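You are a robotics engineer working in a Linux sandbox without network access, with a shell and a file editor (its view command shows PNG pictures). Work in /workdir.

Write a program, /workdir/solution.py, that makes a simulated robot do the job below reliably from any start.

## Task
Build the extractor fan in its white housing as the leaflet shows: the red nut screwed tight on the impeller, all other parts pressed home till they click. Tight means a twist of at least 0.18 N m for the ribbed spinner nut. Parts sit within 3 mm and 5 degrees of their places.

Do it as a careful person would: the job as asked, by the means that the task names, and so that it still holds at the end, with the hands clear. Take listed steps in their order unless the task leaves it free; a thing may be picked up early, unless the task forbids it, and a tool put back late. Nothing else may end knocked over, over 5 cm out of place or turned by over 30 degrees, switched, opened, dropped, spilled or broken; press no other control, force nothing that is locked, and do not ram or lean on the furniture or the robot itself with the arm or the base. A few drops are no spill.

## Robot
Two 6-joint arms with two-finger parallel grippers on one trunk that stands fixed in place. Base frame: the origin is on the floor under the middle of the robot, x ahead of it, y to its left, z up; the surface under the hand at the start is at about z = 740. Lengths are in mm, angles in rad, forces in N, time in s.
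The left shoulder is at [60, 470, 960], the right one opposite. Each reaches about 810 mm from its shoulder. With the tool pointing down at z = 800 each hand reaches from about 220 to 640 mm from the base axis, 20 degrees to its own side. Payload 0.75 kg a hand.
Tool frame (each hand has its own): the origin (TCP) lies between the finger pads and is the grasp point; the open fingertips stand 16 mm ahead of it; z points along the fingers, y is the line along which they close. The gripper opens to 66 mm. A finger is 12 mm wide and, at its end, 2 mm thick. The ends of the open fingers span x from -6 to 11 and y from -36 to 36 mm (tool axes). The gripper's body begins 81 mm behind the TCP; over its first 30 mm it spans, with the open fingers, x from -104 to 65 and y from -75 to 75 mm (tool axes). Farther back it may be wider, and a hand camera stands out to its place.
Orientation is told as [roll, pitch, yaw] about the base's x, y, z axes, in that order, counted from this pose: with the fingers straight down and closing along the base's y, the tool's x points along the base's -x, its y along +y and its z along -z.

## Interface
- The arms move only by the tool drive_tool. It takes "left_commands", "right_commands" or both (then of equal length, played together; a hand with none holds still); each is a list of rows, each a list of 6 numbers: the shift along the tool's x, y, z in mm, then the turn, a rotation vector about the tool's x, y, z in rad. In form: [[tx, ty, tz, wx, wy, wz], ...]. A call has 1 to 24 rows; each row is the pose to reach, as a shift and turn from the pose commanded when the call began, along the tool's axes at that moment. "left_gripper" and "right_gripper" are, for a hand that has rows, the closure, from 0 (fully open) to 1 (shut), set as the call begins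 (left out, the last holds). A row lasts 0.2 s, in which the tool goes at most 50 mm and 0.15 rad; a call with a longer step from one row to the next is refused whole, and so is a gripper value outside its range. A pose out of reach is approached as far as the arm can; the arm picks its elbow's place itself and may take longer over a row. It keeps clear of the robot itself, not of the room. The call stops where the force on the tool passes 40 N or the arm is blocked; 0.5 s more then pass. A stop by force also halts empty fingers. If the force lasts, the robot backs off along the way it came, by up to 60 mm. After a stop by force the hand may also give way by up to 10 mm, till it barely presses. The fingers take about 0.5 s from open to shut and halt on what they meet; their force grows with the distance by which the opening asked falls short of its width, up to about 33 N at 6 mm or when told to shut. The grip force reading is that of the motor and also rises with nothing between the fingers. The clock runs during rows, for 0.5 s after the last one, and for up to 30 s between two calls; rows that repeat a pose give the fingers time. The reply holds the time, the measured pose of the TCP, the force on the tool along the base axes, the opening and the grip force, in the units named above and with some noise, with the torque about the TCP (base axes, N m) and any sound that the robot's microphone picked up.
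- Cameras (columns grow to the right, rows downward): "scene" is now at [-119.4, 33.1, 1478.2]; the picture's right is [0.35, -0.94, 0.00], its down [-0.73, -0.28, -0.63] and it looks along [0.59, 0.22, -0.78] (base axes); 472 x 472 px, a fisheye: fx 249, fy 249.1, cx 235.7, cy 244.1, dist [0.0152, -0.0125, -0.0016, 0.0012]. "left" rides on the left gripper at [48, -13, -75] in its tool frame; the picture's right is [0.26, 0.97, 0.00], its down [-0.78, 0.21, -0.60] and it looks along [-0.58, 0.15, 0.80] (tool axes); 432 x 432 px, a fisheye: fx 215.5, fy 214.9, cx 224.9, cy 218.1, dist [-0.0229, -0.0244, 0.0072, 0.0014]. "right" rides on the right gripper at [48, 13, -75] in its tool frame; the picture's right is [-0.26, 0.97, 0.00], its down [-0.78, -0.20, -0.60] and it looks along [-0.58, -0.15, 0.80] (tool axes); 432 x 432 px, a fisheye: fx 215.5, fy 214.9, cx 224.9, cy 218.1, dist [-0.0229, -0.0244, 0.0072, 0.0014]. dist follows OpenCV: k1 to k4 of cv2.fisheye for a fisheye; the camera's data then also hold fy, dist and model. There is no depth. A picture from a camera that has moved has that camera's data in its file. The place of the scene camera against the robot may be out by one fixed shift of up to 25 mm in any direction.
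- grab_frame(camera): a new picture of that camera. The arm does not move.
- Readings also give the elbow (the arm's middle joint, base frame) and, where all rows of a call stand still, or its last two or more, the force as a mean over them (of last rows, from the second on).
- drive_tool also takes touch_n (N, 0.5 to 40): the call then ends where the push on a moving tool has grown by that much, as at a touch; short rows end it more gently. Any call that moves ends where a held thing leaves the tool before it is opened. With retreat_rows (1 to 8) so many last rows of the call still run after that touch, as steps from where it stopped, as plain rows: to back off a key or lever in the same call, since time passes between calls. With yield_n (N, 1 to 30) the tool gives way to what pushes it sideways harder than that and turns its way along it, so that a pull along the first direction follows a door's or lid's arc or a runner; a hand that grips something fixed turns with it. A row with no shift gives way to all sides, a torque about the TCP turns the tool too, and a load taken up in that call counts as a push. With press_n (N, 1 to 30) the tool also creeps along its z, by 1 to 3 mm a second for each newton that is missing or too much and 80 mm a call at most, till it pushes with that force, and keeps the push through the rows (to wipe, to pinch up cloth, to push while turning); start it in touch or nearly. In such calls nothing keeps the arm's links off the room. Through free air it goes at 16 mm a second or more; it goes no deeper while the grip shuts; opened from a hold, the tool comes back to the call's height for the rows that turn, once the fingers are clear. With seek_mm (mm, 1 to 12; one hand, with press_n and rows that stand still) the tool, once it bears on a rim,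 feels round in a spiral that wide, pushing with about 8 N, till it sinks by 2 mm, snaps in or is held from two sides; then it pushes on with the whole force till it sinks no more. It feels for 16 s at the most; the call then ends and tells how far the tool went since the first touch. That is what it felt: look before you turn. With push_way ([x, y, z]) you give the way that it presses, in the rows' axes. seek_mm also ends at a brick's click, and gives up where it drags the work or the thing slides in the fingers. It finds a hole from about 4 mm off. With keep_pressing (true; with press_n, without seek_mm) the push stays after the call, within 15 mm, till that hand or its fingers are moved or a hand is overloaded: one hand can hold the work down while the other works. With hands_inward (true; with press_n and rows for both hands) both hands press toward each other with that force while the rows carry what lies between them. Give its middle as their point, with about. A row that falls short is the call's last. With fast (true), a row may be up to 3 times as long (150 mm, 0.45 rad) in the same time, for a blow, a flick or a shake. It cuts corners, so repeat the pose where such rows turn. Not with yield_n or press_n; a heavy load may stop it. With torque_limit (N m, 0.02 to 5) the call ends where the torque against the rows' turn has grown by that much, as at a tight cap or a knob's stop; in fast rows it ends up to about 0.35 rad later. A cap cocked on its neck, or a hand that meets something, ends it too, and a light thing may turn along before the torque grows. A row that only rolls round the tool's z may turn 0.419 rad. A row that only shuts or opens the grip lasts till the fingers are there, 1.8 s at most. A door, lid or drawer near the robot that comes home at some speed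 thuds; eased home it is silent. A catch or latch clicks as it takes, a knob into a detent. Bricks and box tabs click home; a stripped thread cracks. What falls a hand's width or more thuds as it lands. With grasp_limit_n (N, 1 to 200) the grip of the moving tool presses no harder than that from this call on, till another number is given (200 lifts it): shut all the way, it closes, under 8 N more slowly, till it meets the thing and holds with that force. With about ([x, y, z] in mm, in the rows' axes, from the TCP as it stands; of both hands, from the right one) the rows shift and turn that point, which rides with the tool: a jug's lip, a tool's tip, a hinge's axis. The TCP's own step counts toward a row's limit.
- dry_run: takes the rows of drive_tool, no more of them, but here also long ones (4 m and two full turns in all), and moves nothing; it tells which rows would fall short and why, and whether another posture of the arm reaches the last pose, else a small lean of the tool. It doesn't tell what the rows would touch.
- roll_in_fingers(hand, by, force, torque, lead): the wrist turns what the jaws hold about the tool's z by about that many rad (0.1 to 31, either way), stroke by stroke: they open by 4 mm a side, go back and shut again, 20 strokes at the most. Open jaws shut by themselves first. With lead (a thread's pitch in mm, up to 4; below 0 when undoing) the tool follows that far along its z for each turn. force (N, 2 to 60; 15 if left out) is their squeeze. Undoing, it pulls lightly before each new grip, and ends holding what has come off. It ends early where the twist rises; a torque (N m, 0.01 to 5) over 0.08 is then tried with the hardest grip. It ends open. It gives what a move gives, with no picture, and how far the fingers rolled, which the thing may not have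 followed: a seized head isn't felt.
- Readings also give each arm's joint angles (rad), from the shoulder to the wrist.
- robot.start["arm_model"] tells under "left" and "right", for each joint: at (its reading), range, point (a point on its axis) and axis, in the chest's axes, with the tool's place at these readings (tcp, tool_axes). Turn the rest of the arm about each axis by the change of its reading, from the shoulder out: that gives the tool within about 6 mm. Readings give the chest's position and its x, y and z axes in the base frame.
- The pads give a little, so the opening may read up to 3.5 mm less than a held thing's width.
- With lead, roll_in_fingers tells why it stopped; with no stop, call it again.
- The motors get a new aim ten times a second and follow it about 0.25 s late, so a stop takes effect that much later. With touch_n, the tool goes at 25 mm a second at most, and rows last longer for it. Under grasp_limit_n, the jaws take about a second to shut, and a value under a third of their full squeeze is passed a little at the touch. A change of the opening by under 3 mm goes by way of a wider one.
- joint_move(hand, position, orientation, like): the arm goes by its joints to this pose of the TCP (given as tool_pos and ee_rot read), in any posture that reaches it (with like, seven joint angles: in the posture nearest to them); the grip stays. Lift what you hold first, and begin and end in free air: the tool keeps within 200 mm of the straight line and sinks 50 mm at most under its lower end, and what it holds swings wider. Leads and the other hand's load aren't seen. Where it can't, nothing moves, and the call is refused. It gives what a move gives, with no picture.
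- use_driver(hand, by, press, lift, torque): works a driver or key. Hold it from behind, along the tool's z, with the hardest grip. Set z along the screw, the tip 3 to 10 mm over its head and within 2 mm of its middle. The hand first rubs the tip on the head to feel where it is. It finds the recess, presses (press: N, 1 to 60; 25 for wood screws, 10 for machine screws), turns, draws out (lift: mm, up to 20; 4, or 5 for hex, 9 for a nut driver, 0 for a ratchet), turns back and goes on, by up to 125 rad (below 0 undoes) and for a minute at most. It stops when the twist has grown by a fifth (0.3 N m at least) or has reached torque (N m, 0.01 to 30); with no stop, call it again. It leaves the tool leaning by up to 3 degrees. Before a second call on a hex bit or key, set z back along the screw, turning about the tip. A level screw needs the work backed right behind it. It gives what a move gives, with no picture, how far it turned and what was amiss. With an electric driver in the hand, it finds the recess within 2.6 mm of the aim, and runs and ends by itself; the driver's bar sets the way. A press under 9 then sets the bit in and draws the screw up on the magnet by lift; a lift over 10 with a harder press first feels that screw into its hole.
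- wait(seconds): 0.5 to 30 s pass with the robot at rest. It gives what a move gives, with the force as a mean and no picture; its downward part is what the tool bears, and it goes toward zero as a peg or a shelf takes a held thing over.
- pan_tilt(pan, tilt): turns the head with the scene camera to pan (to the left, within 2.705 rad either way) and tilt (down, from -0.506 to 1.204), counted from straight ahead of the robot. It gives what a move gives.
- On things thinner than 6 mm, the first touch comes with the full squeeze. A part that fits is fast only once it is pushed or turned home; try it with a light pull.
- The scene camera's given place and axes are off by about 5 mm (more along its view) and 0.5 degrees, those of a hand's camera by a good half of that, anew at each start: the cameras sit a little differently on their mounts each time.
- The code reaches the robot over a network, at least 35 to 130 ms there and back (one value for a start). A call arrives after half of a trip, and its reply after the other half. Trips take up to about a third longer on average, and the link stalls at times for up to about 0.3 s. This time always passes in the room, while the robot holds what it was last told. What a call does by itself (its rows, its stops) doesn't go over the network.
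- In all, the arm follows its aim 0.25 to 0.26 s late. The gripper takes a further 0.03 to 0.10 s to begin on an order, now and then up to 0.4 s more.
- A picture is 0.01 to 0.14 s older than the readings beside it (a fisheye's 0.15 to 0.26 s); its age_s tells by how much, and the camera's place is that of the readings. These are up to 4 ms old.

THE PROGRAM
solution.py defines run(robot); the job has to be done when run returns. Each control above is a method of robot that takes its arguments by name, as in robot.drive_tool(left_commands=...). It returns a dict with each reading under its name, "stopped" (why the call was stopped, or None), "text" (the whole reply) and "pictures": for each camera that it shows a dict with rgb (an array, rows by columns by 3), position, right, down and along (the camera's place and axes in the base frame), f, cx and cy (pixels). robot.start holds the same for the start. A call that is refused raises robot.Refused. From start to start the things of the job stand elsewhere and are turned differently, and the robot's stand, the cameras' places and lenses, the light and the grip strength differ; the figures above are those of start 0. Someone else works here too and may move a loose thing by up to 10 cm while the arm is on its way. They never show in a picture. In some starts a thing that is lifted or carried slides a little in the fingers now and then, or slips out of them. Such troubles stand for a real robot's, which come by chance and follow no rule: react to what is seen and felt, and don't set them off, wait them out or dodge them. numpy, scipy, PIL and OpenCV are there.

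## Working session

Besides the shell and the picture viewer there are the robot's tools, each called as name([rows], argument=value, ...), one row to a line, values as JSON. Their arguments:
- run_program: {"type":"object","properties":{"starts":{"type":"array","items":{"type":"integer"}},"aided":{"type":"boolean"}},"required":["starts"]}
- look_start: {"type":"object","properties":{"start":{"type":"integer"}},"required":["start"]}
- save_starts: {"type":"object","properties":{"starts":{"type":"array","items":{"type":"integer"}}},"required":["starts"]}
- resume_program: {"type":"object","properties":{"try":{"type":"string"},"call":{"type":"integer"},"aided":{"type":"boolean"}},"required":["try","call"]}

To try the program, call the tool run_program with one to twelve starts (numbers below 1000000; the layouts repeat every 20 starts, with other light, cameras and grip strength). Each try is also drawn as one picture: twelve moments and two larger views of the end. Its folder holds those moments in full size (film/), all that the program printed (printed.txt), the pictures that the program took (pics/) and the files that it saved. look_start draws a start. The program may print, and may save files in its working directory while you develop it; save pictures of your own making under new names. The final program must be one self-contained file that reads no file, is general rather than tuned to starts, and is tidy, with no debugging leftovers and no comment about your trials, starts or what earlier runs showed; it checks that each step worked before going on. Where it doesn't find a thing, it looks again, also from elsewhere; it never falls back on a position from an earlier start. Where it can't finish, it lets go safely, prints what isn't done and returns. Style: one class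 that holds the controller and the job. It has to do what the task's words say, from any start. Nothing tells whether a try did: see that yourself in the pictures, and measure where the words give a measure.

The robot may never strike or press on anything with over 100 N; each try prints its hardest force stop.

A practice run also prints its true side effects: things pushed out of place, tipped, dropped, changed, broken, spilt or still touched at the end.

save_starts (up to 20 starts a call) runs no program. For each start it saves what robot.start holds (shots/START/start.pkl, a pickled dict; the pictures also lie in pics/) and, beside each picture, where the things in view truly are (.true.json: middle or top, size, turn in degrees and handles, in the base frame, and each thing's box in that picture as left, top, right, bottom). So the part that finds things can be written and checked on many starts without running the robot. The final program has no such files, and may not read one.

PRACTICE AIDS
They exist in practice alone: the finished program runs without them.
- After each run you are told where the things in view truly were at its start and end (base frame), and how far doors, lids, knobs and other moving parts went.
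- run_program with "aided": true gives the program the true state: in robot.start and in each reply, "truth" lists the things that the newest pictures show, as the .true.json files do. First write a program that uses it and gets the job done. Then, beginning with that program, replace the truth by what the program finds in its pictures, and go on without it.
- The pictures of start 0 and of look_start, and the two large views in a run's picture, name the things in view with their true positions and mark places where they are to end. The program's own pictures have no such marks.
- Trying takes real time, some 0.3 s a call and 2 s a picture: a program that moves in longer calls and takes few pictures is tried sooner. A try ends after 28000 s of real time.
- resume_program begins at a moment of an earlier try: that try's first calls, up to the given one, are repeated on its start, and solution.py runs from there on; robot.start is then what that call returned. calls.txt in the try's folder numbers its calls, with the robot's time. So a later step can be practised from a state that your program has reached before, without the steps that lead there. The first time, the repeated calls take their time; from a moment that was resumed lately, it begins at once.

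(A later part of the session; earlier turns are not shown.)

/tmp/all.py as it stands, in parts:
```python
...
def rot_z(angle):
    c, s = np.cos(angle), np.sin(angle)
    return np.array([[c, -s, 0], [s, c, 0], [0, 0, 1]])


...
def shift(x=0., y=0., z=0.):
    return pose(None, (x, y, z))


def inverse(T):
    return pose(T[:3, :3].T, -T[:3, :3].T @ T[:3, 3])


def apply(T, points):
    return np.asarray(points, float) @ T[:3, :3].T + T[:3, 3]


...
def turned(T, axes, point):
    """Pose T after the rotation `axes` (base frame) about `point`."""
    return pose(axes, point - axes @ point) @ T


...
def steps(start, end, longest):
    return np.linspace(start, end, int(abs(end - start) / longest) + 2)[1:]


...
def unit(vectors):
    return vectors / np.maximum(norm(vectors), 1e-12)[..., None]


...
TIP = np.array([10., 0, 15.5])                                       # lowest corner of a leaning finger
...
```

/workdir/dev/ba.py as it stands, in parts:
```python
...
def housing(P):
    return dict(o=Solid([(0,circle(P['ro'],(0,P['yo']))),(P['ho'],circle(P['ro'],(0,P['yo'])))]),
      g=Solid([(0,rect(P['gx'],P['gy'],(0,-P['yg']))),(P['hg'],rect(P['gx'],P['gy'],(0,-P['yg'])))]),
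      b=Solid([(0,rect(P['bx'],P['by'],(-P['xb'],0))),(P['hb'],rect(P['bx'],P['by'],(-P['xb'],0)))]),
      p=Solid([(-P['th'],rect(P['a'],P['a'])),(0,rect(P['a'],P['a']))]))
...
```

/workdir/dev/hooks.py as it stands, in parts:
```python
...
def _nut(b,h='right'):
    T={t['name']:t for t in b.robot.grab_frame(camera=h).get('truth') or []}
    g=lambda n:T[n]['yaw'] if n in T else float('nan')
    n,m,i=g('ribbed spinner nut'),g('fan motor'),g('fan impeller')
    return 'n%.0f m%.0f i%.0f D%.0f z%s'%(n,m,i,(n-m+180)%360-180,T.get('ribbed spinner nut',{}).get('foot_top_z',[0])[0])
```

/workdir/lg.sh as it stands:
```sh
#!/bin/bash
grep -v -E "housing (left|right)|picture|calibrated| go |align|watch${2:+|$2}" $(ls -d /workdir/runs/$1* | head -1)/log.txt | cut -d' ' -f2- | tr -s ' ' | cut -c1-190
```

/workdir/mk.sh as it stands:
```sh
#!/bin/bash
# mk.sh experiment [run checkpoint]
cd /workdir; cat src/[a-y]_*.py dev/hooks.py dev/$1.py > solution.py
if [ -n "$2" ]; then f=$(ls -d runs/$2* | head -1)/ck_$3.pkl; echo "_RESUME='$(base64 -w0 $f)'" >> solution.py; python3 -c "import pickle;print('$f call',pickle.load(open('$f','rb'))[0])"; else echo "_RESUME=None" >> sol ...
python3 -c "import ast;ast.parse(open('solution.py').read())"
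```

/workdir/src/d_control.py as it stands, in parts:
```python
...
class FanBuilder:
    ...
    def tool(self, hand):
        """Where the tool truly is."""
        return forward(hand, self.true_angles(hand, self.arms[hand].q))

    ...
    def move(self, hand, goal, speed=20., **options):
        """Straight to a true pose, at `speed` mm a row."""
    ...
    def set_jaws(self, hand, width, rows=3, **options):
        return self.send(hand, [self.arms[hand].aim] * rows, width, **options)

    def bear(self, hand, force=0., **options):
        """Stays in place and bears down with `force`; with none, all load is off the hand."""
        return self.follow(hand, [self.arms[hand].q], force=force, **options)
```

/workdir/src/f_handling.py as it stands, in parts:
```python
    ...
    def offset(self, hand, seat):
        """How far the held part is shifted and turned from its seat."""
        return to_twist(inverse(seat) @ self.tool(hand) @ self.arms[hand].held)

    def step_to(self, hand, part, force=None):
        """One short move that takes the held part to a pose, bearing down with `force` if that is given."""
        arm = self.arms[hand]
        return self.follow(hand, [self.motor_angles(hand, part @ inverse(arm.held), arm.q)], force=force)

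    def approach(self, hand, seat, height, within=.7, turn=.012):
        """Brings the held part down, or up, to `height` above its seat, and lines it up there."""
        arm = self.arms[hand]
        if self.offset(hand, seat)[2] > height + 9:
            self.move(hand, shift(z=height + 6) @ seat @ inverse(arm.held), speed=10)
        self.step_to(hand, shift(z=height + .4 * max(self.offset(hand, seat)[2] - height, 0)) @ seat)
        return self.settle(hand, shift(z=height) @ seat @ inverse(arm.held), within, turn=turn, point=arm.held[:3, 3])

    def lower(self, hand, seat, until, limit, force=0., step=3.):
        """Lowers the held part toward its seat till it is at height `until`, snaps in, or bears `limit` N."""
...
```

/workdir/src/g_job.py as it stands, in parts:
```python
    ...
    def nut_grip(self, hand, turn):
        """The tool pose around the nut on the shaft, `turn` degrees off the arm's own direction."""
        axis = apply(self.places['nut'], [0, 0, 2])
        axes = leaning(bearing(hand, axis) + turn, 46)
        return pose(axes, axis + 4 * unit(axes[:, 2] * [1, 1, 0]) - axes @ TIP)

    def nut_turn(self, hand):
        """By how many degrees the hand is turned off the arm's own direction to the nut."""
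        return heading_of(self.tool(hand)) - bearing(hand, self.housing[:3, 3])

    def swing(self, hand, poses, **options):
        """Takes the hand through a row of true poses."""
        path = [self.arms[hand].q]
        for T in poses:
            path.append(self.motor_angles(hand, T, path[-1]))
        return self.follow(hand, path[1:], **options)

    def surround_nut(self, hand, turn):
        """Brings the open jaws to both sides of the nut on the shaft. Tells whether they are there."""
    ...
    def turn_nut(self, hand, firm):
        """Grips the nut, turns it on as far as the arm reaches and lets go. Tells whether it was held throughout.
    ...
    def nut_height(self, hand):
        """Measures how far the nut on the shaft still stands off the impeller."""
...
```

```bash
cd /workdir && ls runs | tail -20; ls runs/041*; ./lg.sh 041 | head -90
```

```text
035_start11
035_start17
035_start19
035_start2
035_start4
035_start8
035_start9
036_start8
037_start1
037_start12
037_start13
037_start14
037_start3
037_start5
037_start6
037_start7
038_start14
039_start14
040_start14
041_start14
calls.txt
dump.pkl
film
film.png
log.txt
pics
printed.txt
solution.py
c218 gripped 23.50 [ 0.99 1.38 -5.06]
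c218 stroke False False 23.50 [ 0.99 1.38 -5.06] 1
c220 nut n-102 m-102 i-85 D0 z822.0
c222 settled right 1 [ 0.25 -0.69 0.44 0.18 -0.29 -0.03]
c223 gripped 25.20 [1.12 3.5 2.25]
 c224 !! heard: pop
c224 stroke False True 23.50 [ 4.45 -3.43 2.66] 0
 truth impeller 579 2 802 y-88 t0; motor 580 1 787 y-105 t0; nut 580 1 830 y-147 t0; switch 655 -404 752 y-104 t0
c226 nut n-147 m-105 i-88 D-42 z822.0
c234 settled right 1 [-0.37 -0.04 0.05 -0. 0.15 -0.06]
c235 lower 0.00 [-0.38 0.15 1.75 -0.01 0.03 0.09] 0.00
c236 lower 0 [-0.01 0.82 1.17 0.24 -0.19 0.3 ] 0.00
c237 lower 2.50 [ 0.49 0.3 0.26 0.24 -0.19 -0.04] 0.00
c238 lower 2.50 [ 0.46 0.28 0.13 -0.19 -0.08 -0.09] 0.00
c239 lower 5.00 [-0.75 -0.92 0.41 -0.2 0.22 -0.36] 0.00
c240 lower 7.50 [-0.73 -1.09 0.21 -0.48 0.12 0. ] 0.00
c241 lower 10.00 [-0.74 -1.15 0.12 -0.32 0.17 -0.13] 0.00
c242 lower 12.50 [-0.65 -1.25 0.1 -0.28 0.19 -0.49] 0.00
c243 lower 15.62 [-1.05 -1.77 0.29 -0.72 0.17 -0.24] 0.00
c244 lower 19.53 [-1.31 -2.69 0.37 -0.77 0.34 -0.52] 0.00
c245 lower 20.00 [-1.81 -2.9 0.06 -1.18 0.33 -0.4 ] 0.00
c251 settled right 1 [ 0.16 0.01 0.06 0.21 0.04 -0.19]
c252 lower 0.00 [ 0.33 -1.26 1.52 -0.29 -0.05 -0.28] 0.00
c253 lower 0 [ 0.67 0.26 1.06 0.09 -0.12 0.19] 0.00
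c254 lower 2.50 [ 0.43 -0.37 0.14 0.01 -0.02 -0.19] 0.00
c255 lower 2.50 [ 0.44 -0.38 0.13 -0.03 -0.03 -0.23] 0.00
c256 lower 5.00 [ 0.36 -0.45 -0.06 -0.31 -0.13 0.19] 0.00
c257 lower 7.50 [ 0.35 -0.54 -0.07 -0.27 -0.11 0.11] 0.00
c258 lower 10.00 [-0. -1.48 0. -0.37 0.05 -0.43] 0.00
c259 lower 12.50 [-0.09 -1.84 -0.1 -0.57 -0.02 -0.34] 0.00
c260 lower 15.62 [-0.39 -1.84 0. -0.57 -0.02 -0.22] 0.00
c261 lower 19.53 [-0.42 -2.17 0.1 -0.69 0.06 -0.18] 0.00
 c262 !! stopped in row 2 (right hand): the force on the tool passed its limit at 40 N (the readings are from after the stop); the commanded pose is now the measured one
c262 lower 24.41 [-1.07 -3.34 0.97 -0.9 0.18 -0.56] 0.00
experiment:1701 stroke:1463 press_home:1406 Error Setback('the nut did not click home')
```

View /workdir/start0/pics/000_scene.png

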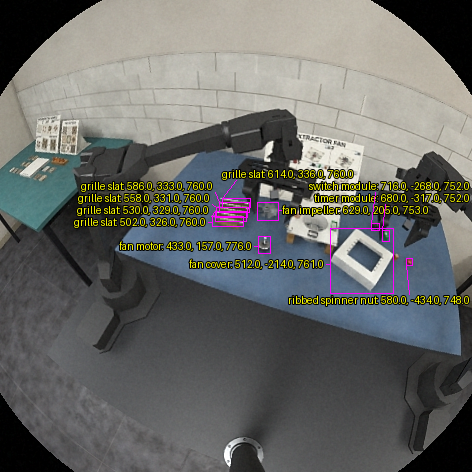

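```bash
cd /workdir && for s in 1 3 5 14; do echo == $s; ./lg.sh 037_start$s\  2>/dev/null | head -0; grep -v -E "housing (left|right)|picture|calibrated| go |align|watch|spot|near|settled" runs/037_start$s/log.txt | cut -d' ' -f2- | tr -s ' ' | cut -c1-150 | sed -n '/gripped motor/,/RESULT motor/p' | grep -v truth; done
```

```text
== 1
c92 gripped motor 6.80
c104 measure motor 0.66 223 [ 0.26 -1.46 1.15 -0.07 -0.03 0. ] T[-1.6 -0.6 4.2 0.4 -0.3 5.6] [147, 138, 143, 67]
c115 lower 0.00 [-2.37 1.38 5.54 0.09 -0.05 -0.21] 6.80
 c116 !! heard: snap
c116 lower 2.50 [-1.22 1.12 0.15 0.25 0.5 0.19] 6.80
c120 checkpoint motorin
c120 RESULT motor 1
== 3
c94 gripped motor 7.00
c105 measure motor 0.64 208 [ 0.55 -1.03 1.13 0.05 -0.25 -0. ] T[ 0. -1.5 8.6 0.3 0.1 22.6] [132, 137, 142, 38]
c114 lower 0.00 [ 1.25 -1.45 13.96 -0.41 -0.07 0.06] 7.00
c115 lower 0 [-1.89 3.65 5.23 1.07 0.53 0.18] 7.00
 c116 !! heard: snap
c116 lower 2.50 [-0.01 0.76 0.49 0.18 0.01 -0.02] 7.00
c120 checkpoint motorin
c120 RESULT motor 1
== 5
c94 gripped motor 6.90
c105 measure motor 0.55 185 [ 0.78 0.48 1.53 -0.03 -0.05 0. ] T[ 2. 0.6 9.1 0.4 0.6 -36.6] [101, 103, 100, 9]
c116 lower 0.00 [-2.79 0.61 8.2 0.15 0.37 0.01] 6.90
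c117 lower 0 [-0.41 -0.08 5.93 -0.01 -0.09 -0.17] 6.90
c118 lower 2.50 [ 0.18 -0.63 2.23 -0.13 -0.16 0.04] 6.90
c119 lower 0.00 [ 0.71 -0.15 1.41 -0.05 -0.26 -0.18] 6.90
c120 lower 2.50 [ 0.4 0.01 1.04 -0.01 0.13 0.07] 6.90
 c121 !! heard: snap
c121 lower 5.00 [-0.41 -0.04 -1.77 -0.02 0.03 -0.08] 6.90
c125 checkpoint motorin
c125 RESULT motor 1
== 14
c95 gripped motor 7.00
c106 measure motor 0.74 242 [ 0.85 -0.58 0.47 0.11 0.08 -0. ] T[-1.6 0.6 4.9 0.5 1. 12.2] [179, 171, 172, 145]
c112 lower 0.00 [-0.31 0.8 13.56 0.2 0.05 0.13] 7.00
c113 lower 0 [ 0.59 0.4 10.42 0.09 0.17 -0. ] 7.00
c114 lower 0 [-0.37 1.09 6.15 0.39 0.26 0.08] 7.00
 c115 !! heard: snap
c115 lower 2.50 [-0.09 0.51 0.77 0.25 0.15 0.02] 7.00
c119 checkpoint motorin
c119 RESULT motor 1
```

```bash
cd /workdir && cat dev/e16.py; ./lg.sh 039 | cut -c1-170 | head -70
```

```text
def experiment(b):
    h='right'; arm=b.arms[h]; axis=apply(b.housing@shift(*JOBS['nut'].seat),[0,0,9.5])
    def rep(tag,goal,ax):
        Rz=rot_z(np.radians(bearing(h,ax))); t=b.tool(h)
        b.note(tag,'err(out,left,up)',(Rz.T@(apply(t,TIP)-apply(goal,TIP))).round(1),'rot',np.degrees(Rz.T@to_twist(t@inverse(goal))[3:]).round(1),'aim-q',((arm.aim-arm.q)*1e3).round().astype(int),'w',arm.width,b.catches)
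    b.lift(h,25); up=axis+[0,0,25]
    for force,cuts in ((None,(-30,)),(0.,(0,-30)),(0.,(15,0,-15,-30)),(2.,(-30,))):
        now=heading_of(b.tool(h))-bearing(h,up)
        b.swing(h,[b.nut_grip(h,up,t) for t in steps(now,30,6)]); rep('back',b.nut_grip(h,up,30),up)
        b.bear(h,0.); rep('bear',b.nut_grip(h,up,30),up); at=30
        for c in cuts:
            b.swing(h,[b.nut_grip(h,up,t) for t in steps(at,c,5)],force=force); rep('to %s %d'%(force,c),b.nut_grip(h,up,c),up); at=c
    b.swing(h,[b.nut_grip(h,up,t) for t in steps(-30,-15,6)])
    goal=b.nut_grip(h,axis,-15); b.move(h,goal,8); b.settle(h,goal,1.,1.,.03)
    b.bear(h,1.,width=0,grasp_limit_n=7.5); rep('grip',goal,axis); b.bear(h,2.,width=0,grasp_limit_n=15); goal=b.tool(h); q=arm.q.copy()
    Rz=rot_z(np.radians(bearing(h,axis)))
    def push(F): b.send(h,[q+slack(h,q)[0]+arm.trim[0]+1e-3*(Rz@F)@jacobian(h,q)[:3]/STIFFNESS]*3)
    for name,way,sizes in (('left',[0,1,0],(.3,.6,1,1.5,2.2,3)),('right',[0,-1,0],(.3,.6,1,1.5,2.2,3)),('out',[1,0,0],(3,6,9,13,18)),('in',[-1,0,0],(3,6,9,13,18)),('up',[0,0,1],(3,6,9,12,16))):
        for f in sizes:
            push(np.array(way)*f); rep('%s %.1f'%(name,f),goal,axis)
            if b.catches<1: break
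        push(np.zeros(3))
        for f in (3,6,10,15):
            if b.catches<1: push(np.array([0,0,-f])); rep('down %d'%f,goal,axis)
        push(np.zeros(3))
c219 back err(out,left,up) [-0.8 0. -1.7] rot [-0. 0.2 0.1] aim-q [ -3 -3 -22 2 4 2] w 33.60 1
c220 bear err(out,left,up) [-1.3 -0.6 -1.9] rot [-0.1 0.3 0.1] aim-q [ 1 -31 -7 5 -5 0] w 33.60 1
c221 to None -30 err(out,left,up) [-0.4 -0.8 -1.4] rot [0.2 0.1 0. ] aim-q [ 5 -2 -22 -8 7 4] w 33.60 1
c222 back err(out,left,up) [-0.8 -0.4 -1.8] rot [-0.2 0.2 0.1] aim-q [ -3 -3 -22 6 4 1] w 33.60 1
c223 bear err(out,left,up) [-0.7 0.1 -2. ] rot [-0.2 0.1 0.3] aim-q [ 0 -31 -9 -2 -1 8] w 33.60 1
c224 to 0.0 0 err(out,left,up) [0.3 0.5 0.7] rot [0.1 0.1 0.1] aim-q [ 3 -57 6 -4 -11 5] w 33.60 1
c225 to 0.0 -30 err(out,left,up) [-0.5 -1. -1.7] rot [ 0. 0.2 -0.3] aim-q [ 4 -6 -18 -4 1 0] w 33.60 1
c226 back err(out,left,up) [ 0. -0.3 -1.8] rot [ 0.1 0.3 -0.1] aim-q [ -2 -9 -11 8 -2 -9] w 33.60 1
c227 bear err(out,left,up) [-0.4 -0.3 -1.8] rot [ 0.1 0.5 -0.2] aim-q [ 0 -29 -11 6 -1 -2] w 33.60 1
c228 to 0.0 15 err(out,left,up) [ 0.8 -0.2 0.6] rot [-0.2 -0.1 0.3] aim-q [ 4 -60 8 0 -10 8] w 33.60 1
c229 to 0.0 0 err(out,left,up) [-0.5 0.2 0.1] rot [-0.2 0.2 0.3] aim-q [ 3 -56 2 -5 -11 11] w 33.60 1
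c230 to 0.0 -15 err(out,left,up) [ 0.3 -0.6 0.6] rot [-0.1 -0.2 -0.3] aim-q [ 2 -4 -17 10 2 -12] w 33.60 1
c231 to 0.0 -30 err(out,left,up) [ 0.1 -1. -1.3] rot [-0.1 -0. 0. ] aim-q [ 4 -5 -21 -1 7 0] w 33.60 1
c232 back err(out,left,up) [-0.7 -0.1 -0.5] rot [-0.1 0. -0. ] aim-q [ -3 0 -26 3 7 2] w 33.60 1
c233 bear err(out,left,up) [-0.5 0.2 0. ] rot [-0. -0.1 0. ] aim-q [ 0 -30 -9 0 0 3] w 33.60 1
c234 to 2.0 -30 err(out,left,up) [-1.3 -0.4 -6.7] rot [-0.1 0.9 -0.2] aim-q [ 3 -12 -4 -8 -4 10] w 33.60 1
c238 settled right 2 [-0.72 -0.59 -0.01 -0.11 0.25 -0.03]
c239 grip err(out,left,up) [ 1.1 -0.4 0.3] rot [-0.2 -0.1 -0. ] aim-q [ 0 -29 -3 0 -3 2] w 24.60 1
c241 left 0.3 err(out,left,up) [-0. 0.2 0. ] rot [0. 0.1 0.2] aim-q [ 6 -30 -9 -6 -1 7] w 24.40 1
c242 left 0.6 err(out,left,up) [0.2 0.3 1.1] rot [-0.4 -0. 0.3] aim-q [ 9 -29 -9 6 -3 2] w 23.80 1
c243 left 1.0 err(out,left,up) [0.3 0.4 1.3] rot [-0.4 -0. 0.2] aim-q [ 15 -30 -7 8 -6 -1] w 23.80 1
c244 left 1.5 err(out,left,up) [0.5 0.4 1.4] rot [-0.5 -0.1 0.3] aim-q [ 23 -30 -9 10 -4 -1] w 23.80 1
c245 left 2.2 err(out,left,up) [0.5 0.4 1.6] rot [-0.6 -0.1 0.2] aim-q [ 34 -30 -8 14 -9 -3] w 23.80 1
 c246 !! heard: pop
c246 left 3.0 err(out,left,up) [0.7 5.6 1.5] rot [-0.6 0. 1. ] aim-q [ 41 -31 -5 2 -10 15] w 23.80 0
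c248 down 3 err(out,left,up) [-0.2 0.6 0.9] rot [-0. 0.2 0.1] aim-q [ 0 -22 0 -10 1 12] w 23.80 0
 c249 !! heard: snap
c249 down 6 err(out,left,up) [-1.1 0. 0.2] rot [ 0.1 0.5 -0.2] aim-q [ 0 -15 7 -8 4 8] w 23.20 1
c251 right 0.3 err(out,left,up) [0. 0.1 1.9] rot [-0. 0.2 -0.1] aim-q [ -5 -30 -1 -9 -12 7] w 23.20 1
c252 right 0.6 err(out,left,up) [ 0.1 -0.1 1.9] rot [ 0.1 0.2 -0.1] aim-q [ -9 -30 -2 -13 -9 8] w 23.20 1
c253 right 1.0 err(out,left,up) [ 0.6 -8.4 2.5] rot [-0.2 -0. -0.7] aim-q [ -5 -30 -3 0 -5 1] w 23.20 1
c254 right 1.5 err(out,left,up) [ 0.4 -15.6 2.3] rot [ 0.1 0.1 -1.4] aim-q [ -2 -31 0 -11 -7 7] w 23.20 1
c255 right 2.2 err(out,left,up) [ -0. -23.1 2.6] rot [-0.2 0.1 -1.9] aim-q [ -4 -30 0 -6 -7 7] w 23.20 1
c256 right 3.0 err(out,left,up) [ -0. -32.7 3.2] rot [-0.3 -0. -2.8] aim-q [ -4 -30 1 0 -5 -1] w 23.20 1
c259 out 3.0 err(out,left,up) [3.8 1.2 5.3] rot [ 0.1 -1. 0.3] aim-q [ 0 -32 -3 -2 -2 -1] w 23.20 1
c260 out 6.0 err(out,left,up) [5.3 1.9 6.9] rot [ 0.1 -1.6 0.5] aim-q [ -1 -31 -9 4 -1 -5] w 23.20 1
c261 out 9.0 err(out,left,up) [ 7.5 3.5 10. ] rot [ 0.4 -2.2 0.9] aim-q [ -1 -32 -6 -9 -5 7] w 23.20 1
c262 out 13.0 err(out,left,up) [10.5 4.9 12.5] rot [ 0.5 -3. 1.3] aim-q [ -2 -36 -7 -8 -5 7] w 23.20 1
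c263 out 18.0 err(out,left,up) [13. 5.1 15.1] rot [ 0.4 -4. 1.8] aim-q [ -2 -37 -14 -1 -4 2] w 23.20 1
c266 in 3.0 err(out,left,up) [ 0.5 -0.4 1.8] rot [ 0. -0.2 -0.1] aim-q [ 1 -28 -5 3 10 -5] w 23.20 1
 c267 !! heard: pop
c267 in 6.0 err(out,left,up) [-1.2 -0.2 0.6] rot [-0.1 0.3 -0.2] aim-q [ 1 -25 -4 3 13 -2] w 23.20 0
c269 down 3 err(out,left,up) [-0.2 -0. 1.4] rot [-0.3 -0. 0. ] aim-q [ -1 -20 -5 9 6 -4] w 23.20 0
c270 down 6 err(out,left,up) [-1.1 -0.2 0.8] rot [-0.3 0.1 -0.2] aim-q [ -1 -11 -3 15 13 -12] w 23.20 0
c271 down 10 err(out,left,up) [-1.7 0.3 0.8] rot [-0.1 0.4 -0.3] aim-q [-2 0 7 8 17 -5] w 23.20 0
c272 down 15 err(out,left,up) [-3.7 -0.3 -0.8] rot [-0. 1.1 -0.9] aim-q [ -3 12 19 10 16 -12] w 23.20 0
c274 up 3.0 err(out,left,up) [1.6 1.1 4. ] rot [-0. -0.6 0.2] aim-q [ 0 -34 -15 1 -3 -3] w 23.20 0
c276 down 3 err(out,left,up) [0.1 0.8 2.7] rot [-0.1 -0.2 -0.1] aim-q [ -1 -18 -5 5 6 -5] w 23.20 0
c277 down 6 err(out,left,up) [-2.5 -0.8 0.2] rot [-0.1 0.6 -0.6] aim-q [ -1 -10 -2 6 2 -9] w 23.20 0
 c278 !! heard: snap
c278 down 10 err(out,left,up) [-3.5 0.7 -0.9] rot [-0.1 1. -0.4] aim-q [-3 0 6 1 8 1] w 23.20 1
 c279 !! heard: pop
```

```bash
cd /workdir && cat > dev/e17.py <<'EOF'
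def reseat(b,h,up):
    arm=b.arms[h]
    b.surround_nut(h,0)
    b.bear(h,1.,width=0,grasp_limit_n=15)
    seat=b.places['nut']; arm.held=inverse(b.tool(h))@seat
    b.note('held',arm.width,_nut(b))
    b.step_to(h,shift(z=up)@seat); b.note('lifted',b.offset(h,seat),_nut(b))
    b.lower(h,seat,-6,8,step=2.); b.note('pushed',b.catches,_nut(b))
    b.bear(h); b.set_jaws(h,35,1)
def experiment(b):
    h='right'; b.places['nut']=b.housing@shift(0,0,16.5)
    b.turn_nut(h,False); b.note('nut',_nut(b))
    for k in range(8):
        for up in (2,3.5,5,7):
            if b.catches<1: reseat(b,h,up)
        b.surround_nut(h,32); b.turn_nut(h,False); b.note('nut',_nut(b)); b.places['nut']=shift(z=-.16)@b.places['nut']
    b.nut_height(h)
EOF
./mk.sh e17 037_start14 nutin
```

```text
runs/037_start14/ck_nutin.pkl call 217
```

resume_program(try="037_start14", call=217, aided=true)

```text
start 14: the program ran to its end; ended at 731 s after 524 calls; force stops 0; side effects: wf nut is still touched; picture: runs/042_start14/film.png
truly, at the start (base frame, mm): fan impeller middle [662.0, 171.0, 753.0], turned -69.0 degrees; fan motor middle [475.0, 190.0, 776.0], turned -115.0 degrees; ribbed spinner nut middle [461.0, -402.0, 748.0], turned -112.0 degrees; capacitor middle [539.0, -419.0, 752.0], turned -112.0 degrees; timer module middle [744.0, -390.0, 752.0], turned -56.0 degrees; switch module middle [655.0, -404.0, 752.0], turned -104.0 degrees; fan cover middle [513.0, -213.0, 761.0], turned -109.0 degrees; grille slat middle [547.0, 389.0, 760.0], turned -87.0 degrees; grille slat middle [575.0, 390.0, 760.0], turned -87.0 degrees; grille slat middle [603.0, 392.0, 760.0], turned -87.0 degrees; grille slat middle [631.0, 393.0, 760.0], turned -87.0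 degrees; grille slat middle [659.0, 394.0, 760.0], turned -87.0 degrees
truly, at the end (base frame, mm): fan impeller middle [581.0, 0.0, 802.0], turned 147.0 degrees; fan motor middle [580.0, 0.0, 787.0], turned 127.0 degrees; ribbed spinner nut middle [580.0, 0.0, 830.0], turned 178.0 degrees; timer module middle [744.0, -390.0, 752.0], turned -56.0 degrees; fan cover middle [513.0, -213.0, 761.0], turned -109.0 degrees; grille slat middle [547.0, 389.0, 760.0], turned -87.0 degrees; grille slat middle [575.0, 390.0, 760.0], turned -87.0 degrees; grille slat middle [603.0, 392.0, 760.0], turned -87.0 degrees; grille slat middle [631.0, 393.0, 760.0], turned -87.0 degrees; grille slat middle [659.0, 394.0, 760.0], turned -87.0 degrees; leaflet middle [849.0, 119.0, 873.0], turned -93.0 degrees; slat stand middle [603.0, 392.0, 748.0], turned -87.0 degrees
```

```bash
cd /workdir; ./lg.sh 042 settled | cut -c1-150 | head -90
```

```text
c218 gripped 23.50 [ 0.99 1.38 -5.06]
c218 stroke False False 23.50 [ 0.99 1.38 -5.06] 1
c220 nut n-102 m-102 i-85 D0 z822.0
c223 gripped 25.20 [1.12 3.5 2.25]
 c224 !! heard: pop
c224 stroke False True 23.50 [ 4.45 -3.43 2.66] 0
 truth impeller 579 2 802 y-88 t0; motor 580 1 787 y-105 t0; nut 580 1 830 y-147 t0; switch 655 -404 752 y-104 t0
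c226 nut n-147 m-105 i-88 D-42 z822.0
 truth impeller 580 1 802 y-88 t0; motor 580 0 787 y-105 t0; nut 580 0 830 y-147 t0
c229 held 24.40 n-147 m-105 i-88 D-42 z822.0
 truth impeller 579 1 803 y-88 t1; motor 580 -1 787 y-105 t1; nut 580 -1 831 y-148 t1
c231 lifted [-0.74 -0.98 0.48 -0.01 0.01 -0. ] n-148 m-105 i-88 D-43 z823.0
c232 lower 0.00 [ 1.49 0.6 -0.11 0.01 -0.27 -0.27] 24.40
c233 lower 2.50 [-0.71 -0.69 -1.03 -0.34 0.25 -0.22] 24.40
c234 lower 2.50 [-0.05 -0.06 -1.38 0.18 -0.43 -0.13] 24.40
c235 lower 5.00 [-0.93 -0.79 -1.43 -0.34 0.32 -0.18] 24.10
c236 lower 7.50 [-1.45 -1.02 -2.53 -0.44 0.38 -0.06] 24.10
c237 lower 7.50 [-1.48 -1.34 -3.62 -0.48 0.49 0.09] 23.80
c238 lower 7.50 [-1.78 -1.61 -4.74 -0.71 0.46 0.12] 23.50
c239 lower 7.50 [-1.63 -1.59 -4.82 -0.32 0.68 0.05] 23.20
c240 lower 8 [-1.01 -0.78 -5.14 -0.65 0.58 0.13] 23.20
 truth impeller 579 1 801 y-89 t0; motor 580 0 786 y-106 t0; nut 580 0 829 y-158 t0
c241 pushed 0 n-158 m-106 i-89 D-52 z821.0
 truth impeller 580 1 801 y-89 t0
c246 held 23.20 n-158 m-106 i-89 D-52 z821.0
 truth impeller 580 1 803 y-89 t0; motor 580 0 788 y-106 t0; nut 580 0 831 y-158 t0
c248 lifted [-0.1 -0.26 1.59 -0. 0. -0. ] n-158 m-106 i-89 D-52 z823.0
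c249 lower 0.00 [ 0.56 0.1 0.69 -0.04 0.12 -0.01] 23.20
c250 lower 0.00 [ 0.71 0.39 0.59 -0.06 -0.05 -0.08] 23.20
c251 lower 2.50 [-0.09 -0.16 -0.11 -0.24 0.25 0.08] 23.20
c252 lower 2.50 [ 0.37 0.41 -0.29 0.07 -0.16 0.18] 23.20
c253 lower 5.00 [ 0.24 0.29 -0.4 -0.03 -0.1 0.14] 23.20
c254 lower 7.50 [-0.83 -1.01 -1.81 -0.38 0.36 0.15] 23.20
c255 lower 7.50 [-0.83 -1.02 -1.81 -0.41 0.33 -0. ] 23.20
c256 lower 8 [-0.8 -1. -2.01 -0.34 0.24 -0. ] 23.20
 truth motor 580 0 786 y-107 t0; nut 579 -1 829 y-160 t0
c257 pushed 0 n-160 m-107 i-89 D-53 z821.0
 truth nut 580 -1 829 y-160 t0
c262 held 23.20 n-160 m-107 i-89 D-53 z821.0
 truth impeller 580 2 807 y-89 t0; motor 581 1 792 y-107 t0; nut 581 1 835 y-160 t0
c264 lifted [ 0.9 1.08 5.49 -0. 0. -0. ] n-160 m-107 i-89 D-53 z827.0
c265 lower 0.00 [ 0.86 0.97 3.09 -0.09 -0.14 0.13] 22.90
c266 lower 0 [ 0.89 1.29 3.51 0.65 0.28 -0.33] 22.90
c267 lower 2.50 [-0.68 -0.51 1.01 -0.23 -0.04 0.36] 22.90
c268 lower 0.00 [ 0.62 0.8 0.9 0.09 -0.44 0.36] 22.90
c269 lower 2.50 [ 0.19 0.56 -0.4 0.13 0.03 -0.16] 22.90
c270 lower 2.50 [ 0.61 0.65 -1.3 0.4 -0.2 -0.03] 22.90
c271 lower 2.50 [ 0.22 0.32 -1.31 0.03 -0.04 -0.11] 22.90
c272 lower 5.00 [-0.27 -0.34 -3.5 -0.06 -0.05 0.03] 23.20
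c273 lower 2.50 [ 0.86 0.78 -3.51 -0.03 -0.09 0.03] 23.20
c274 lower 5.00 [-0.98 -0.95 -3.68 -0.08 0.22 0.19] 23.20
c275 lower 7.50 [-0.75 -0.82 -4.19 -0.28 0.36 0.11] 23.20
c276 lower 8 [-0.76 -0.58 -5.69 -0.14 0.18 0.16] 23.20
c277 lower 8 [-0.6 -0.43 -5.99 -0.31 0.26 0.14] 23.20
 truth impeller 580 1 801 y-90 t0; nut 580 0 829 y-160 t0
c278 pushed 0 n-160 m-107 i-90 D-53 z821.0
 truth motor 581 0 786 y-107 t0; nut 580 0 830 y-161 t0
c285 held 23.20 n-161 m-107 i-90 D-54 z822.0
 truth impeller 580 1 804 y-90 t0; motor 580 0 789 y-107 t0; nut 580 0 833 y-161 t0
c287 lifted [ 0.02 -0.11 2.97 -0.01 0.01 -0. ] n-161 m-107 i-90 D-54 z825.0
c288 lower 0.00 [-0.26 -0.3 0.9 0.01 -0.14 -0.08] 23.20
c289 lower 0 [-0.37 -0.29 0.8 0.04 -0.11 -0.04] 23.20
c290 lower 2.50 [-0.53 -0.12 -0.2 -0.07 0.09 0.06] 23.20
c291 lower 2.50 [-0.05 0.35 -0.21 -0.2 0.13 -0.02] 23.20
c292 lower 5.00 [-0. 0.32 -0.89 0.09 0.07 0.17] 23.20
c293 lower 5.00 [-0.16 0.1 -1.1 0.04 -0.11 0.01] 23.20
c294 lower 7.50 [-0.7 -0.57 -1.3 -0.24 0.31 0.17] 23.20
c295 lower 8 [-0.95 -0.65 -1.99 -0.14 0.18 0.17] 23.50
c296 lower 8 [-1.73 -1.41 -2.3 -0.38 0.35 0.09] 23.20
 truth impeller 579 1 801 y-90 t1; motor 579 0 786 y-107 t1; nut 579 -1 829 y-160 t1
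c297 pushed 0 n-160 m-107 i-90 D-53 z821.0
c301 gripped 24.60 [ 1.63 3.83 -0.06]
c302 stroke False True 24.40 [ 6.87 -4.32 0.45] 0
 truth impeller 581 1 802 y-100 t1; motor 580 0 787 y-117 t1; nut 580 -1 830 y133 t1
c304 nut n133 m-117 i-100 D-110 z822.0
 truth impeller 581 1 802 y-100 t0; motor 581 0 787 y-117 t0; nut 581 0 830 y133 t0
c308 held 24.90 n133 m-117 i-100 D-110 z822.0
 truth motor 580 0 787 y-117 t0; nut 580 -1 830 y133 t0
c310 lifted [-0.67 -0.25 0.09 -0. 0. 0. ] n133 m-117 i-100 D-110 z822.0
c311 lower 0.00 [-0.11 -0.03 -0.18 0.31 -0.27 -0.1 ] 24.90
c312 lower 2.50 [-0.88 -0.09 -1.29 0.07 -0.02 0.15] 24.90
c313 lower 2.50 [-0.86 -0.12 -1.3 -0.06 -0.12 0.05] 24.90
c314 lower 5.00 [-1.01 -0.25 -1.3 -0.16 0.01 0.16] 24.90
c315 lower 7.50 [-1.28 -0.65 -1.71 -0.21 0.2 -0.15] 24.90
c316 lower 8 [-1.5 -0.68 -2.82 -0.34 0.25 -0.12] 24.90
c317 lower 8 [-1.72 -0.7 -4.11 -0.38 0.36 0.04] 24.90
c318 lower 8 [-1.92 -0.9 -4.71 -0.38 0.36 0.03] 24.90
 truth impeller 580 1 801 y-100 t0; motor 580 0 786 y-117 t0; nut 580 0 829 y133 t0
c319 pushed 0 n133 m-117 i-100 D-110 z821.0
c326 held 24.90 n133 m-117 i-100 D-110 z821.0
```

```bash
cd /workdir && ./lg.sh 042 settled | cut -c1-150 | grep -E "heard|pushed|stroke|lifted| nut n" | sed -n '12,200p' | cut -c1-110 | head -60; echo; ./lg.sh 040 settled | cut -c1-140 | grep -B5 -A3 "snap" | head -60
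```

```text
c287 lifted [ 0.02 -0.11 2.97 -0.01 0.01 -0. ] n-161 m-107 i-90 D-54 z825.0
c297 pushed 0 n-160 m-107 i-90 D-53 z821.0
c302 stroke False True 24.40 [ 6.87 -4.32 0.45] 0
c304 nut n133 m-117 i-100 D-110 z822.0
c310 lifted [-0.67 -0.25 0.09 -0. 0. 0. ] n133 m-117 i-100 D-110 z822.0
c319 pushed 0 n133 m-117 i-100 D-110 z821.0
c328 lifted [-0.45 -0.09 2.6 -0. 0. -0. ] n133 m-117 i-100 D-110 z824.0
c339 pushed 0 n134 m-117 i-99 D-109 z821.0
c349 lifted [-0.48 -0.75 1.59 -0. 0. 0. ] n134 m-116 i-99 D-110 z823.0
c359 pushed 0 n135 m-116 i-99 D-109 z821.0
c369 lifted [ 1.41 -0.13 5.16 -0. 0.01 -0.01] n134 m-116 i-99 D-110 z826.0
c380 pushed 0 n134 m-116 i-99 D-110 z821.0
c385 stroke False True 23.80 [ 7.03 -5.02 -0.64] 0
c387 nut n75 m-125 i-107 D-160 z822.0
c394 lifted [-0.05 0.06 2.49 -0. 0. -0. ] n73 m-127 i-109 D-160 z824.0
c402 pushed 0 n69 m-128 i-110 D-163 z821.0
c411 lifted [ 0.39 -0.62 0.88 -0.01 -0. 0. ] n69 m-128 i-111 D-163 z823.0
c419 pushed 0 n68 m-129 i-111 D-163 z821.0
c427 lifted [-0.6 -0.01 2.49 -0. 0. -0. ] n67 m-129 i-112 D-164 z823.0
c435 pushed 0 n66 m-130 i-113 D-164 z821.0
c443 lifted [-0.28 -0.98 3.19 -0.01 0. 0. ] n66 m-130 i-113 D-164 z824.0
c452 pushed 0 n66 m-130 i-113 D-164 z821.0
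c457 stroke False True 24.40 [ 7.04 -4.36 0.62] 0
c459 nut n-2 m-155 i-137 D153 z822.0
c465 lifted [-0.51 -0.22 0.4 -0. 0.01 0. ] n-1 m-153 i-135 D152 z822.0
c474 pushed 0 n-1 m-153 i-135 D152 z821.0
c482 lifted [-0.12 -1.01 0.38 -0. 0.01 -0.01] n-1 m-154 i-136 D153 z821.0
c487 pushed 0 n0 m-152 i-134 D152 z821.0
c495 lifted [-0.33 -0.63 3.68 -0. 0.01 0. ] n0 m-152 i-134 D152 z824.0
c503 pushed 0 n0 m-152 i-134 D152 z821.0
c510 lifted [ 0.84 -0.58 4.99 -0.01 0. 0. ] n0 m-152 i-134 D152 z825.0
c520 pushed 0 n1 m-151 i-133 D152 z821.0
c525 stroke False True 23.80 [ 8.77 -5.69 2.7 ] 0
c527 nut n-63 m169 i-172 D128 z822.0
c534 lifted [-1.2 0.17 2.3 0. 0. -0. ] n-64 m167 i-173 D129 z823.0
c542 pushed 0 n-66 m166 i-174 D128 z821.0
c549 lifted [ 0.84 0.79 4.09 -0. 0. 0. ] n-67 m166 i-174 D127 z826.0
c557 pushed 0 n-67 m166 i-175 D127 z821.0
c566 lifted [ 0.67 -0.1 2.29 -0. 0. -0. ] n-67 m166 i-175 D127 z823.0
c574 pushed 0 n-68 m165 i-175 D127 z821.0
c582 lifted [-0.25 0.11 3.1 -0. 0. 0. ] n-68 m165 i-175 D127 z826.0
c590 pushed 0 n-69 m165 i-176 D126 z821.0
c594 stroke False False 24.90 [ 0.98 3.19 -3.15] 0
c596 nut n-69 m164 i-176 D127 z821.0
c604 lifted [-0.01 -0.67 2.19 -0.01 -0. -0. ] n-69 m164 i-176 D127 z822.0
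c612 pushed 0 n-69 m164 i-176 D127 z821.0
c621 lifted [-0.29 -0.16 1.87 -0.01 0. -0. ] n-69 m164 i-177 D127 z822.0
c629 pushed 0 n-69 m164 i-177 D127 z821.0
c636 lifted [ 0.73 0.88 4.48 -0. 0. 0. ] n-69 m164 i-177 D127 z825.0
c647 pushed 0 n-70 m163 i-177 D127 z821.0
c654 lifted [-0.38 0.06 3.68 -0. 0. -0. ] n-70 m163 i-178 D127 z824.0
c662 pushed 0 n-70 m163 i-178 D127 z821.0
c667 stroke False True 24.10 [ 7.85 -3.89 0.04] 0
c669 nut n-136 m144 i164 D80 z822.0
 c670 !! heard: snap
 c674 !! heard: pop
c675 lifted [-0.13 -0.16 1.69 -0. 0.01 0. ] n-114 m144 i163 D102 z823.0
c684 pushed 0 n-114 m143 i163 D103 z820.0
c693 lifted [-0.19 -0.43 0.19 -0. 0. -0. ] n-115 m143 i163 D102 z821.0
c702 pushed 0 n-115 m142 i162 D103 z820.0

c539 stroke False 23.50 [-3.47 -0.01 -3.47] 0
c547 gripped 23.50 [-4.75 -6.4 -5.11]
c548 stroke False 23.50 [-6.66 -0.48 -5.6 ] 0
c556 gripped 23.50 [-4.69 -2.41 -3.29]
c557 stroke False 23.50 [-3.23 0.47 -3.33] 0
 c561 !! heard: snap
c562 gripped 24.60 [0.63 2.59 0.57]
c563 stroke False 24.90 [1.99 0.68 0.26] 1
c566 gripped 25.80 [0.96 3.54 1.25]
```

```bash
cd /workdir && for s in 1 3 5 6 12 14; do echo == $s; grep -v -E "housing (left|right)|picture|calibrated| go |align|watch|spot|near|settled" runs/037_start$s/log.txt | cut -d' ' -f2- | tr -s ' ' | cut -c1-130 | sed -n '/checkpoint nutin/,/RESULT nut/p' | grep -B2 -A1 -E "heard" | head -24; done
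```

```text
== 1
== 3
== 5
== 6
== 12
 truth nut 580 0 830 y-68 t0
c233 measure nut 0.35 24 [ 0.4 0.1 -0.75 -0.31 0.3 0. ] T[ 0.4 0.1 16.2 -0.3 0.3 0. ] [8]
 c238 !! heard: pop
c238 stroke None False 25.20 [ 4.72 -3.24 -1.36]
--
 truth impeller 579 0 802 y12 t0; motor 580 0 787 y58 t0; nut 580 0 827 y133 t0
c605 measure nut 0.46 33 [ 1.72 -0.48 0.83 0. 0.2 -0. ] T[ 1.7 -0.5 13.7 0. 0.2 -0. ] [15]
 c610 !! heard: snap
c610 stroke None False 23.50 [5.88 0.89 3.4 ]
c615 stroke None False 23.20 [6.05 1. 3.36]
c623 stroke None False 0.00 [12.3 1.17 15.9 ]
 c631 !! heard: pop
c631 stroke None False 24.60 [ 4.19 -0.34 1.78]
--
c705 stroke None False 24.90 [ 6.76 -0.03 3.9 ]
c713 stroke None False 23.20 [ 8.14 -0.13 10.13]
 c721 !! heard: snap | stopped in row 13 (right hand): the held thing left the tool; the commanded pose is now the measured one
c721 stroke None False 12.00 [9.75 3.44 9.45]
 c729 !! heard: pop
c729 stroke None False 24.90 [1.16 3.15 9.63]
 c730 !! heard: snap
 c737 !! heard: pop
c737 stroke None False 23.50 [-2.75 -0.09 2.03]
--
== 14
 truth nut 580 0 830 y-102 t0
c221 measure nut 0.48 34 [ 0.16 -0.22 -0. -0.05 0.19 -0. ] T[ 0.2 -0.2 17. -0. 0.2 -0. ] [16]
 c228 !! heard: pop
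c228 stroke None False 24.40 [ 5.13 -4.57 1.79]
--
c461 stroke None False 23.80 [ 6.05 -4.36 -1.61]
c469 stroke None False 25.20 [ -0.37 -3.45 -13.55]
 c470 !! heard: snap
 c475 !! heard: pop
c475 stroke None False 23.50 [ 3.73 -3.29 -1.7 ]
c483 stroke None False 24.40 [ 3.27 -2.01 -1. ]
 c490 !! heard: snap
c490 stroke None False 26.40 [ 4.1 -1.07 -3.29]
--
 truth nut 580 0 823 y74 t0
c529 measure nut 0.43 13 [-0.07 0.09 0.1 -0.01 0.05 0. ] T[-0.1 0.1 9.5 -0. 0. 0. ] [5]
 c536 !! heard: pop
c536 stroke None False 21.20 [ 7.58 -3.92 9.25]
 c541 !! heard: snap
c541 stroke None False 25.20 [ 4.21 -0.63 -1.71]
```

```bash
cd /workdir && cat > dev/e17.py <<'EOF'
def _z(b,h='right'):
    T={t['name']:t for t in b.robot.grab_frame(camera=h).get('truth') or []}
    return ' '.join('%s %s y%d t%d'%(n[-5:],T[n]['centre'],T[n]['yaw'],T[n]['tilt']) for n in ('ribbed spinner nut','fan motor') if n in T)
def reseat(b,h):
    arm=b.arms[h]
    keep=b.places['nut']; seat=b.places['nut']=b.housing@shift(0,0,-1.5)
    b.set_jaws(h,40,1)
    goal=b.nut_grip(h,0); goal=shift(*(-4*unit(goal[:3,2]*[1,1,0])+[0,0,-2]))@goal
    b.swing(h,[shift(z=keep[2,3]-seat[2,3])@b.nut_grip(h,a) for a in steps(b.nut_turn(h),0,8.5)])
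    arm.held=inverse(goal)@seat
    b.approach(h,seat,4,within=1.)
    b.bear(h,0.,width=0,grasp_limit_n=2)
    b.note('held',arm.width,_z(b))
    b.lower(h,seat,-6,12,step=2.); b.note('pushed',b.catches,_z(b))
    b.bear(h); b.set_jaws(h,38,1); b.places['nut']=keep
    b.move(h,b.nut_grip(h,0),8)
def experiment(b):
    h='right'; b.places['nut']=b.housing@shift(0,0,16.5); arm=b.arms[h]
    b.turn_nut(h,False); b.note('nut',_z(b))
    b.surround_nut(h,32); b.bear(h,1.,width=0,grasp_limit_n=7.5); b.note('grip',arm.width,_z(b))
    start,axis=b.tool(h),b.housing[:3,3]
    for a in range(-5,-65,-5):
        T=turned(start,rot_z(np.radians(a)),axis); b.swing(h,[T],force=2.)
        b.note('step',a,arm.width,apply(b.tool(h),TIP)-apply(T,TIP),b.catches,_z(b))
    b.set_jaws(h,35,1)
    for k in range(3):
        if b.catches<1: reseat(b,h)
        b.surround_nut(h,32); b.turn_nut(h,False); b.note('nut',_nut(b)); b.places['nut']=shift(z=-.16)@b.places['nut']
EOF
./mk.sh e17 037_start14 nutin
```

```text
runs/037_start14/ck_nutin.pkl call 217
```

resume_program(try="037_start14", call=217, aided=true)

```text
start 14: the program ran to its end; ended at 346 s after 86 calls; force stops 0; side effects: wf nut is still touched; picture: runs/043_start14/film.png
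truly, at the start (base frame, mm): fan impeller middle [662.0, 171.0, 753.0], turned -69.0 degrees; fan motor middle [475.0, 190.0, 776.0], turned -115.0 degrees; ribbed spinner nut middle [461.0, -402.0, 748.0], turned -112.0 degrees; capacitor middle [539.0, -419.0, 752.0], turned -112.0 degrees; timer module middle [744.0, -390.0, 752.0], turned -56.0 degrees; switch module middle [655.0, -404.0, 752.0], turned -104.0 degrees; fan cover middle [513.0, -213.0, 761.0], turned -109.0 degrees; grille slat middle [547.0, 389.0, 760.0], turned -87.0 degrees; grille slat middle [575.0, 390.0, 760.0], turned -87.0 degrees; grille slat middle [603.0, 392.0, 760.0], turned -87.0 degrees; grille slat middle [631.0, 393.0, 760.0], turned -87.0 degrees; grille slat middle [659.0, 394.0, 760.0], turned -87.0 degrees
truly, at the end (base frame, mm): fan impeller middle [580.0, 2.0, 802.0], turned -84.0 degrees; fan motor middle [580.0, 0.0, 787.0], turned -106.0 degrees; ribbed spinner nut middle [580.0, 0.0, 830.0], turned 76.0 degrees; timer module middle [744.0, -390.0, 752.0], turned -56.0 degrees; fan cover middle [513.0, -213.0, 761.0], turned -109.0 degrees; grille slat middle [547.0, 389.0, 760.0], turned -87.0 degrees; grille slat middle [575.0, 390.0, 760.0], turned -87.0 degrees; grille slat middle [603.0, 392.0, 760.0], turned -87.0 degrees; grille slat middle [631.0, 393.0, 760.0], turned -87.0 degrees; grille slat middle [659.0, 394.0, 760.0], turned -87.0 degrees; leaflet middle [849.0, 119.0, 873.0], turned -93.0 degrees; slat stand middle [603.0, 392.0, 748.0], turned -87.0 degrees
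```

```bash
cd /workdir; ./lg.sh 043 "settled|truth" | cut -c1-150 | head -70
```

```text
c218 gripped 23.50 [ 0.99 1.38 -5.06]
c218 stroke False False 23.50 [ 0.99 1.38 -5.06] 1
c220 nut r nut [580.0, 0.0, 830.0] y-102 t0 motor [580.0, 0.0, 786.0] y-102 t0
c223 grip 24.90 r nut [580.0, 0.0, 830.0] y-102 t0 motor [580.0, 0.0, 786.0] y-102 t0
c225 step -5 24.90 [-0.11 -0.1 -0.18] 1 r nut [580.0, 0.0, 830.0] y-107 t0 motor [580.0, 0.0, 786.0] y-102 t0
c227 step -10 24.90 [-0.13 -0.11 -0.13] 1 r nut [580.0, 0.0, 829.0] y-112 t0 motor [580.0, 0.0, 786.0] y-102 t0
c229 step -15 24.90 [-0.44 -0.36 -0.2 ] 1 r nut [580.0, 0.0, 829.0] y-115 t0 motor [580.0, 0.0, 786.0] y-102 t0
c231 step -20 24.90 [-0.43 -0.43 -0.12] 1 r nut [580.0, 0.0, 829.0] y-120 t0 motor [580.0, 0.0, 786.0] y-102 t0
c233 step -25 24.90 [-0.61 -0.49 -0.28] 1 r nut [580.0, 0.0, 829.0] y-124 t0 motor [580.0, 0.0, 786.0] y-102 t0
c235 step -30 24.90 [-0.77 -0.51 -0.18] 1 r nut [580.0, 0.0, 829.0] y-129 t0 motor [580.0, 0.0, 786.0] y-102 t0
c237 step -35 24.10 [-0.42 -0.58 -0.49] 1 r nut [580.0, 0.0, 829.0] y-128 t0 motor [580.0, 0.0, 786.0] y-102 t0
c239 step -40 23.50 [-0.37 -0.43 -1.04] 1 r nut [580.0, 0.0, 829.0] y-128 t0 motor [580.0, 0.0, 786.0] y-102 t0
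c241 step -45 23.50 [-0.56 -0.47 -0.99] 1 r nut [580.0, 0.0, 829.0] y-132 t0 motor [580.0, 0.0, 786.0] y-102 t0
c243 step -50 23.50 [-0.78 -0.27 -1.06] 1 r nut [580.0, 0.0, 829.0] y-137 t0 motor [580.0, 0.0, 786.0] y-102 t0
 c244 !! heard: pop
c245 step -55 23.50 [-0.13 -2.24 -0.93] 0 r nut [581.0, -2.0, 830.0] y-141 t1 motor [580.0, -1.0, 786.0] y-104 t1
c247 step -60 23.50 [ 0.76 -3.42 -0.44] 0 r nut [581.0, -3.0, 830.0] y-145 t3 motor [581.0, -1.0, 787.0] y-104 t3
c254 held 26.40 r nut [580.0, 0.0, 830.0] y-145 t0 motor [580.0, 0.0, 787.0] y-104 t0
 c255 !! heard: snap
c255 lower 0.00 [-0.23 -0.06 3.02 0.26 -0.1 0.11] 25.50
c256 pushed 1 r nut [580.0, 0.0, 829.0] y-145 t0 motor [580.0, 0.0, 786.0] y-104 t0
c261 gripped 25.20 [0.79 2.49 2.46]
 c262 !! heard: pop
c262 stroke False True 23.50 [ 3.72 -2.13 2.64] 0
c264 nut n167 m-105 i-87 D-88 z822.0
c271 held 27.00 r nut [580.0, 0.0, 830.0] y167 t0 motor [580.0, 0.0, 787.0] y-105 t0
c272 lower 0.00 [ 1.48 1.25 5.4 0.23 -0.12 -0.03] 25.50
c273 lower 2.50 [ 0.33 0.41 5.15 -0.32 -0.11 -0.07] 25.50
 c274 !! heard: snap
c274 lower 5.00 [-1.11 -0.66 0.75 -0.22 0.46 0.14] 25.50
c275 pushed 1 r nut [580.0, 0.0, 829.0] y168 t0 motor [580.0, 0.0, 786.0] y-105 t0
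c280 gripped 25.20 [0.86 3.04 0.91]
 c281 !! heard: pop
c281 stroke False True 23.80 [ 5.31 -4.26 0.49] 0
c283 nut n122 m-106 i-85 D-132 z822.0
c292 held 29.00 r nut [580.0, 0.0, 830.0] y122 t0 motor [580.0, 0.0, 787.0] y-106 t0
c293 lower 0.00 [ 0.59 0.26 2.08 -0.09 -0.22 0.04] 25.50
 c294 !! heard: snap
c294 lower 2.50 [ 0.15 0.07 0.68 -0.04 -0.04 0.09] 25.50
c295 pushed 1 r nut [580.0, 0.0, 829.0] y123 t0 motor [580.0, 0.0, 786.0] y-105 t0
c300 gripped 27.30 [0.87 4.32 0.69]
 c301 !! heard: pop
c301 stroke False True 23.80 [ 6.72 -4.75 -0.23] 0
c303 nut n76 m-106 i-84 D-178 z822.0
```

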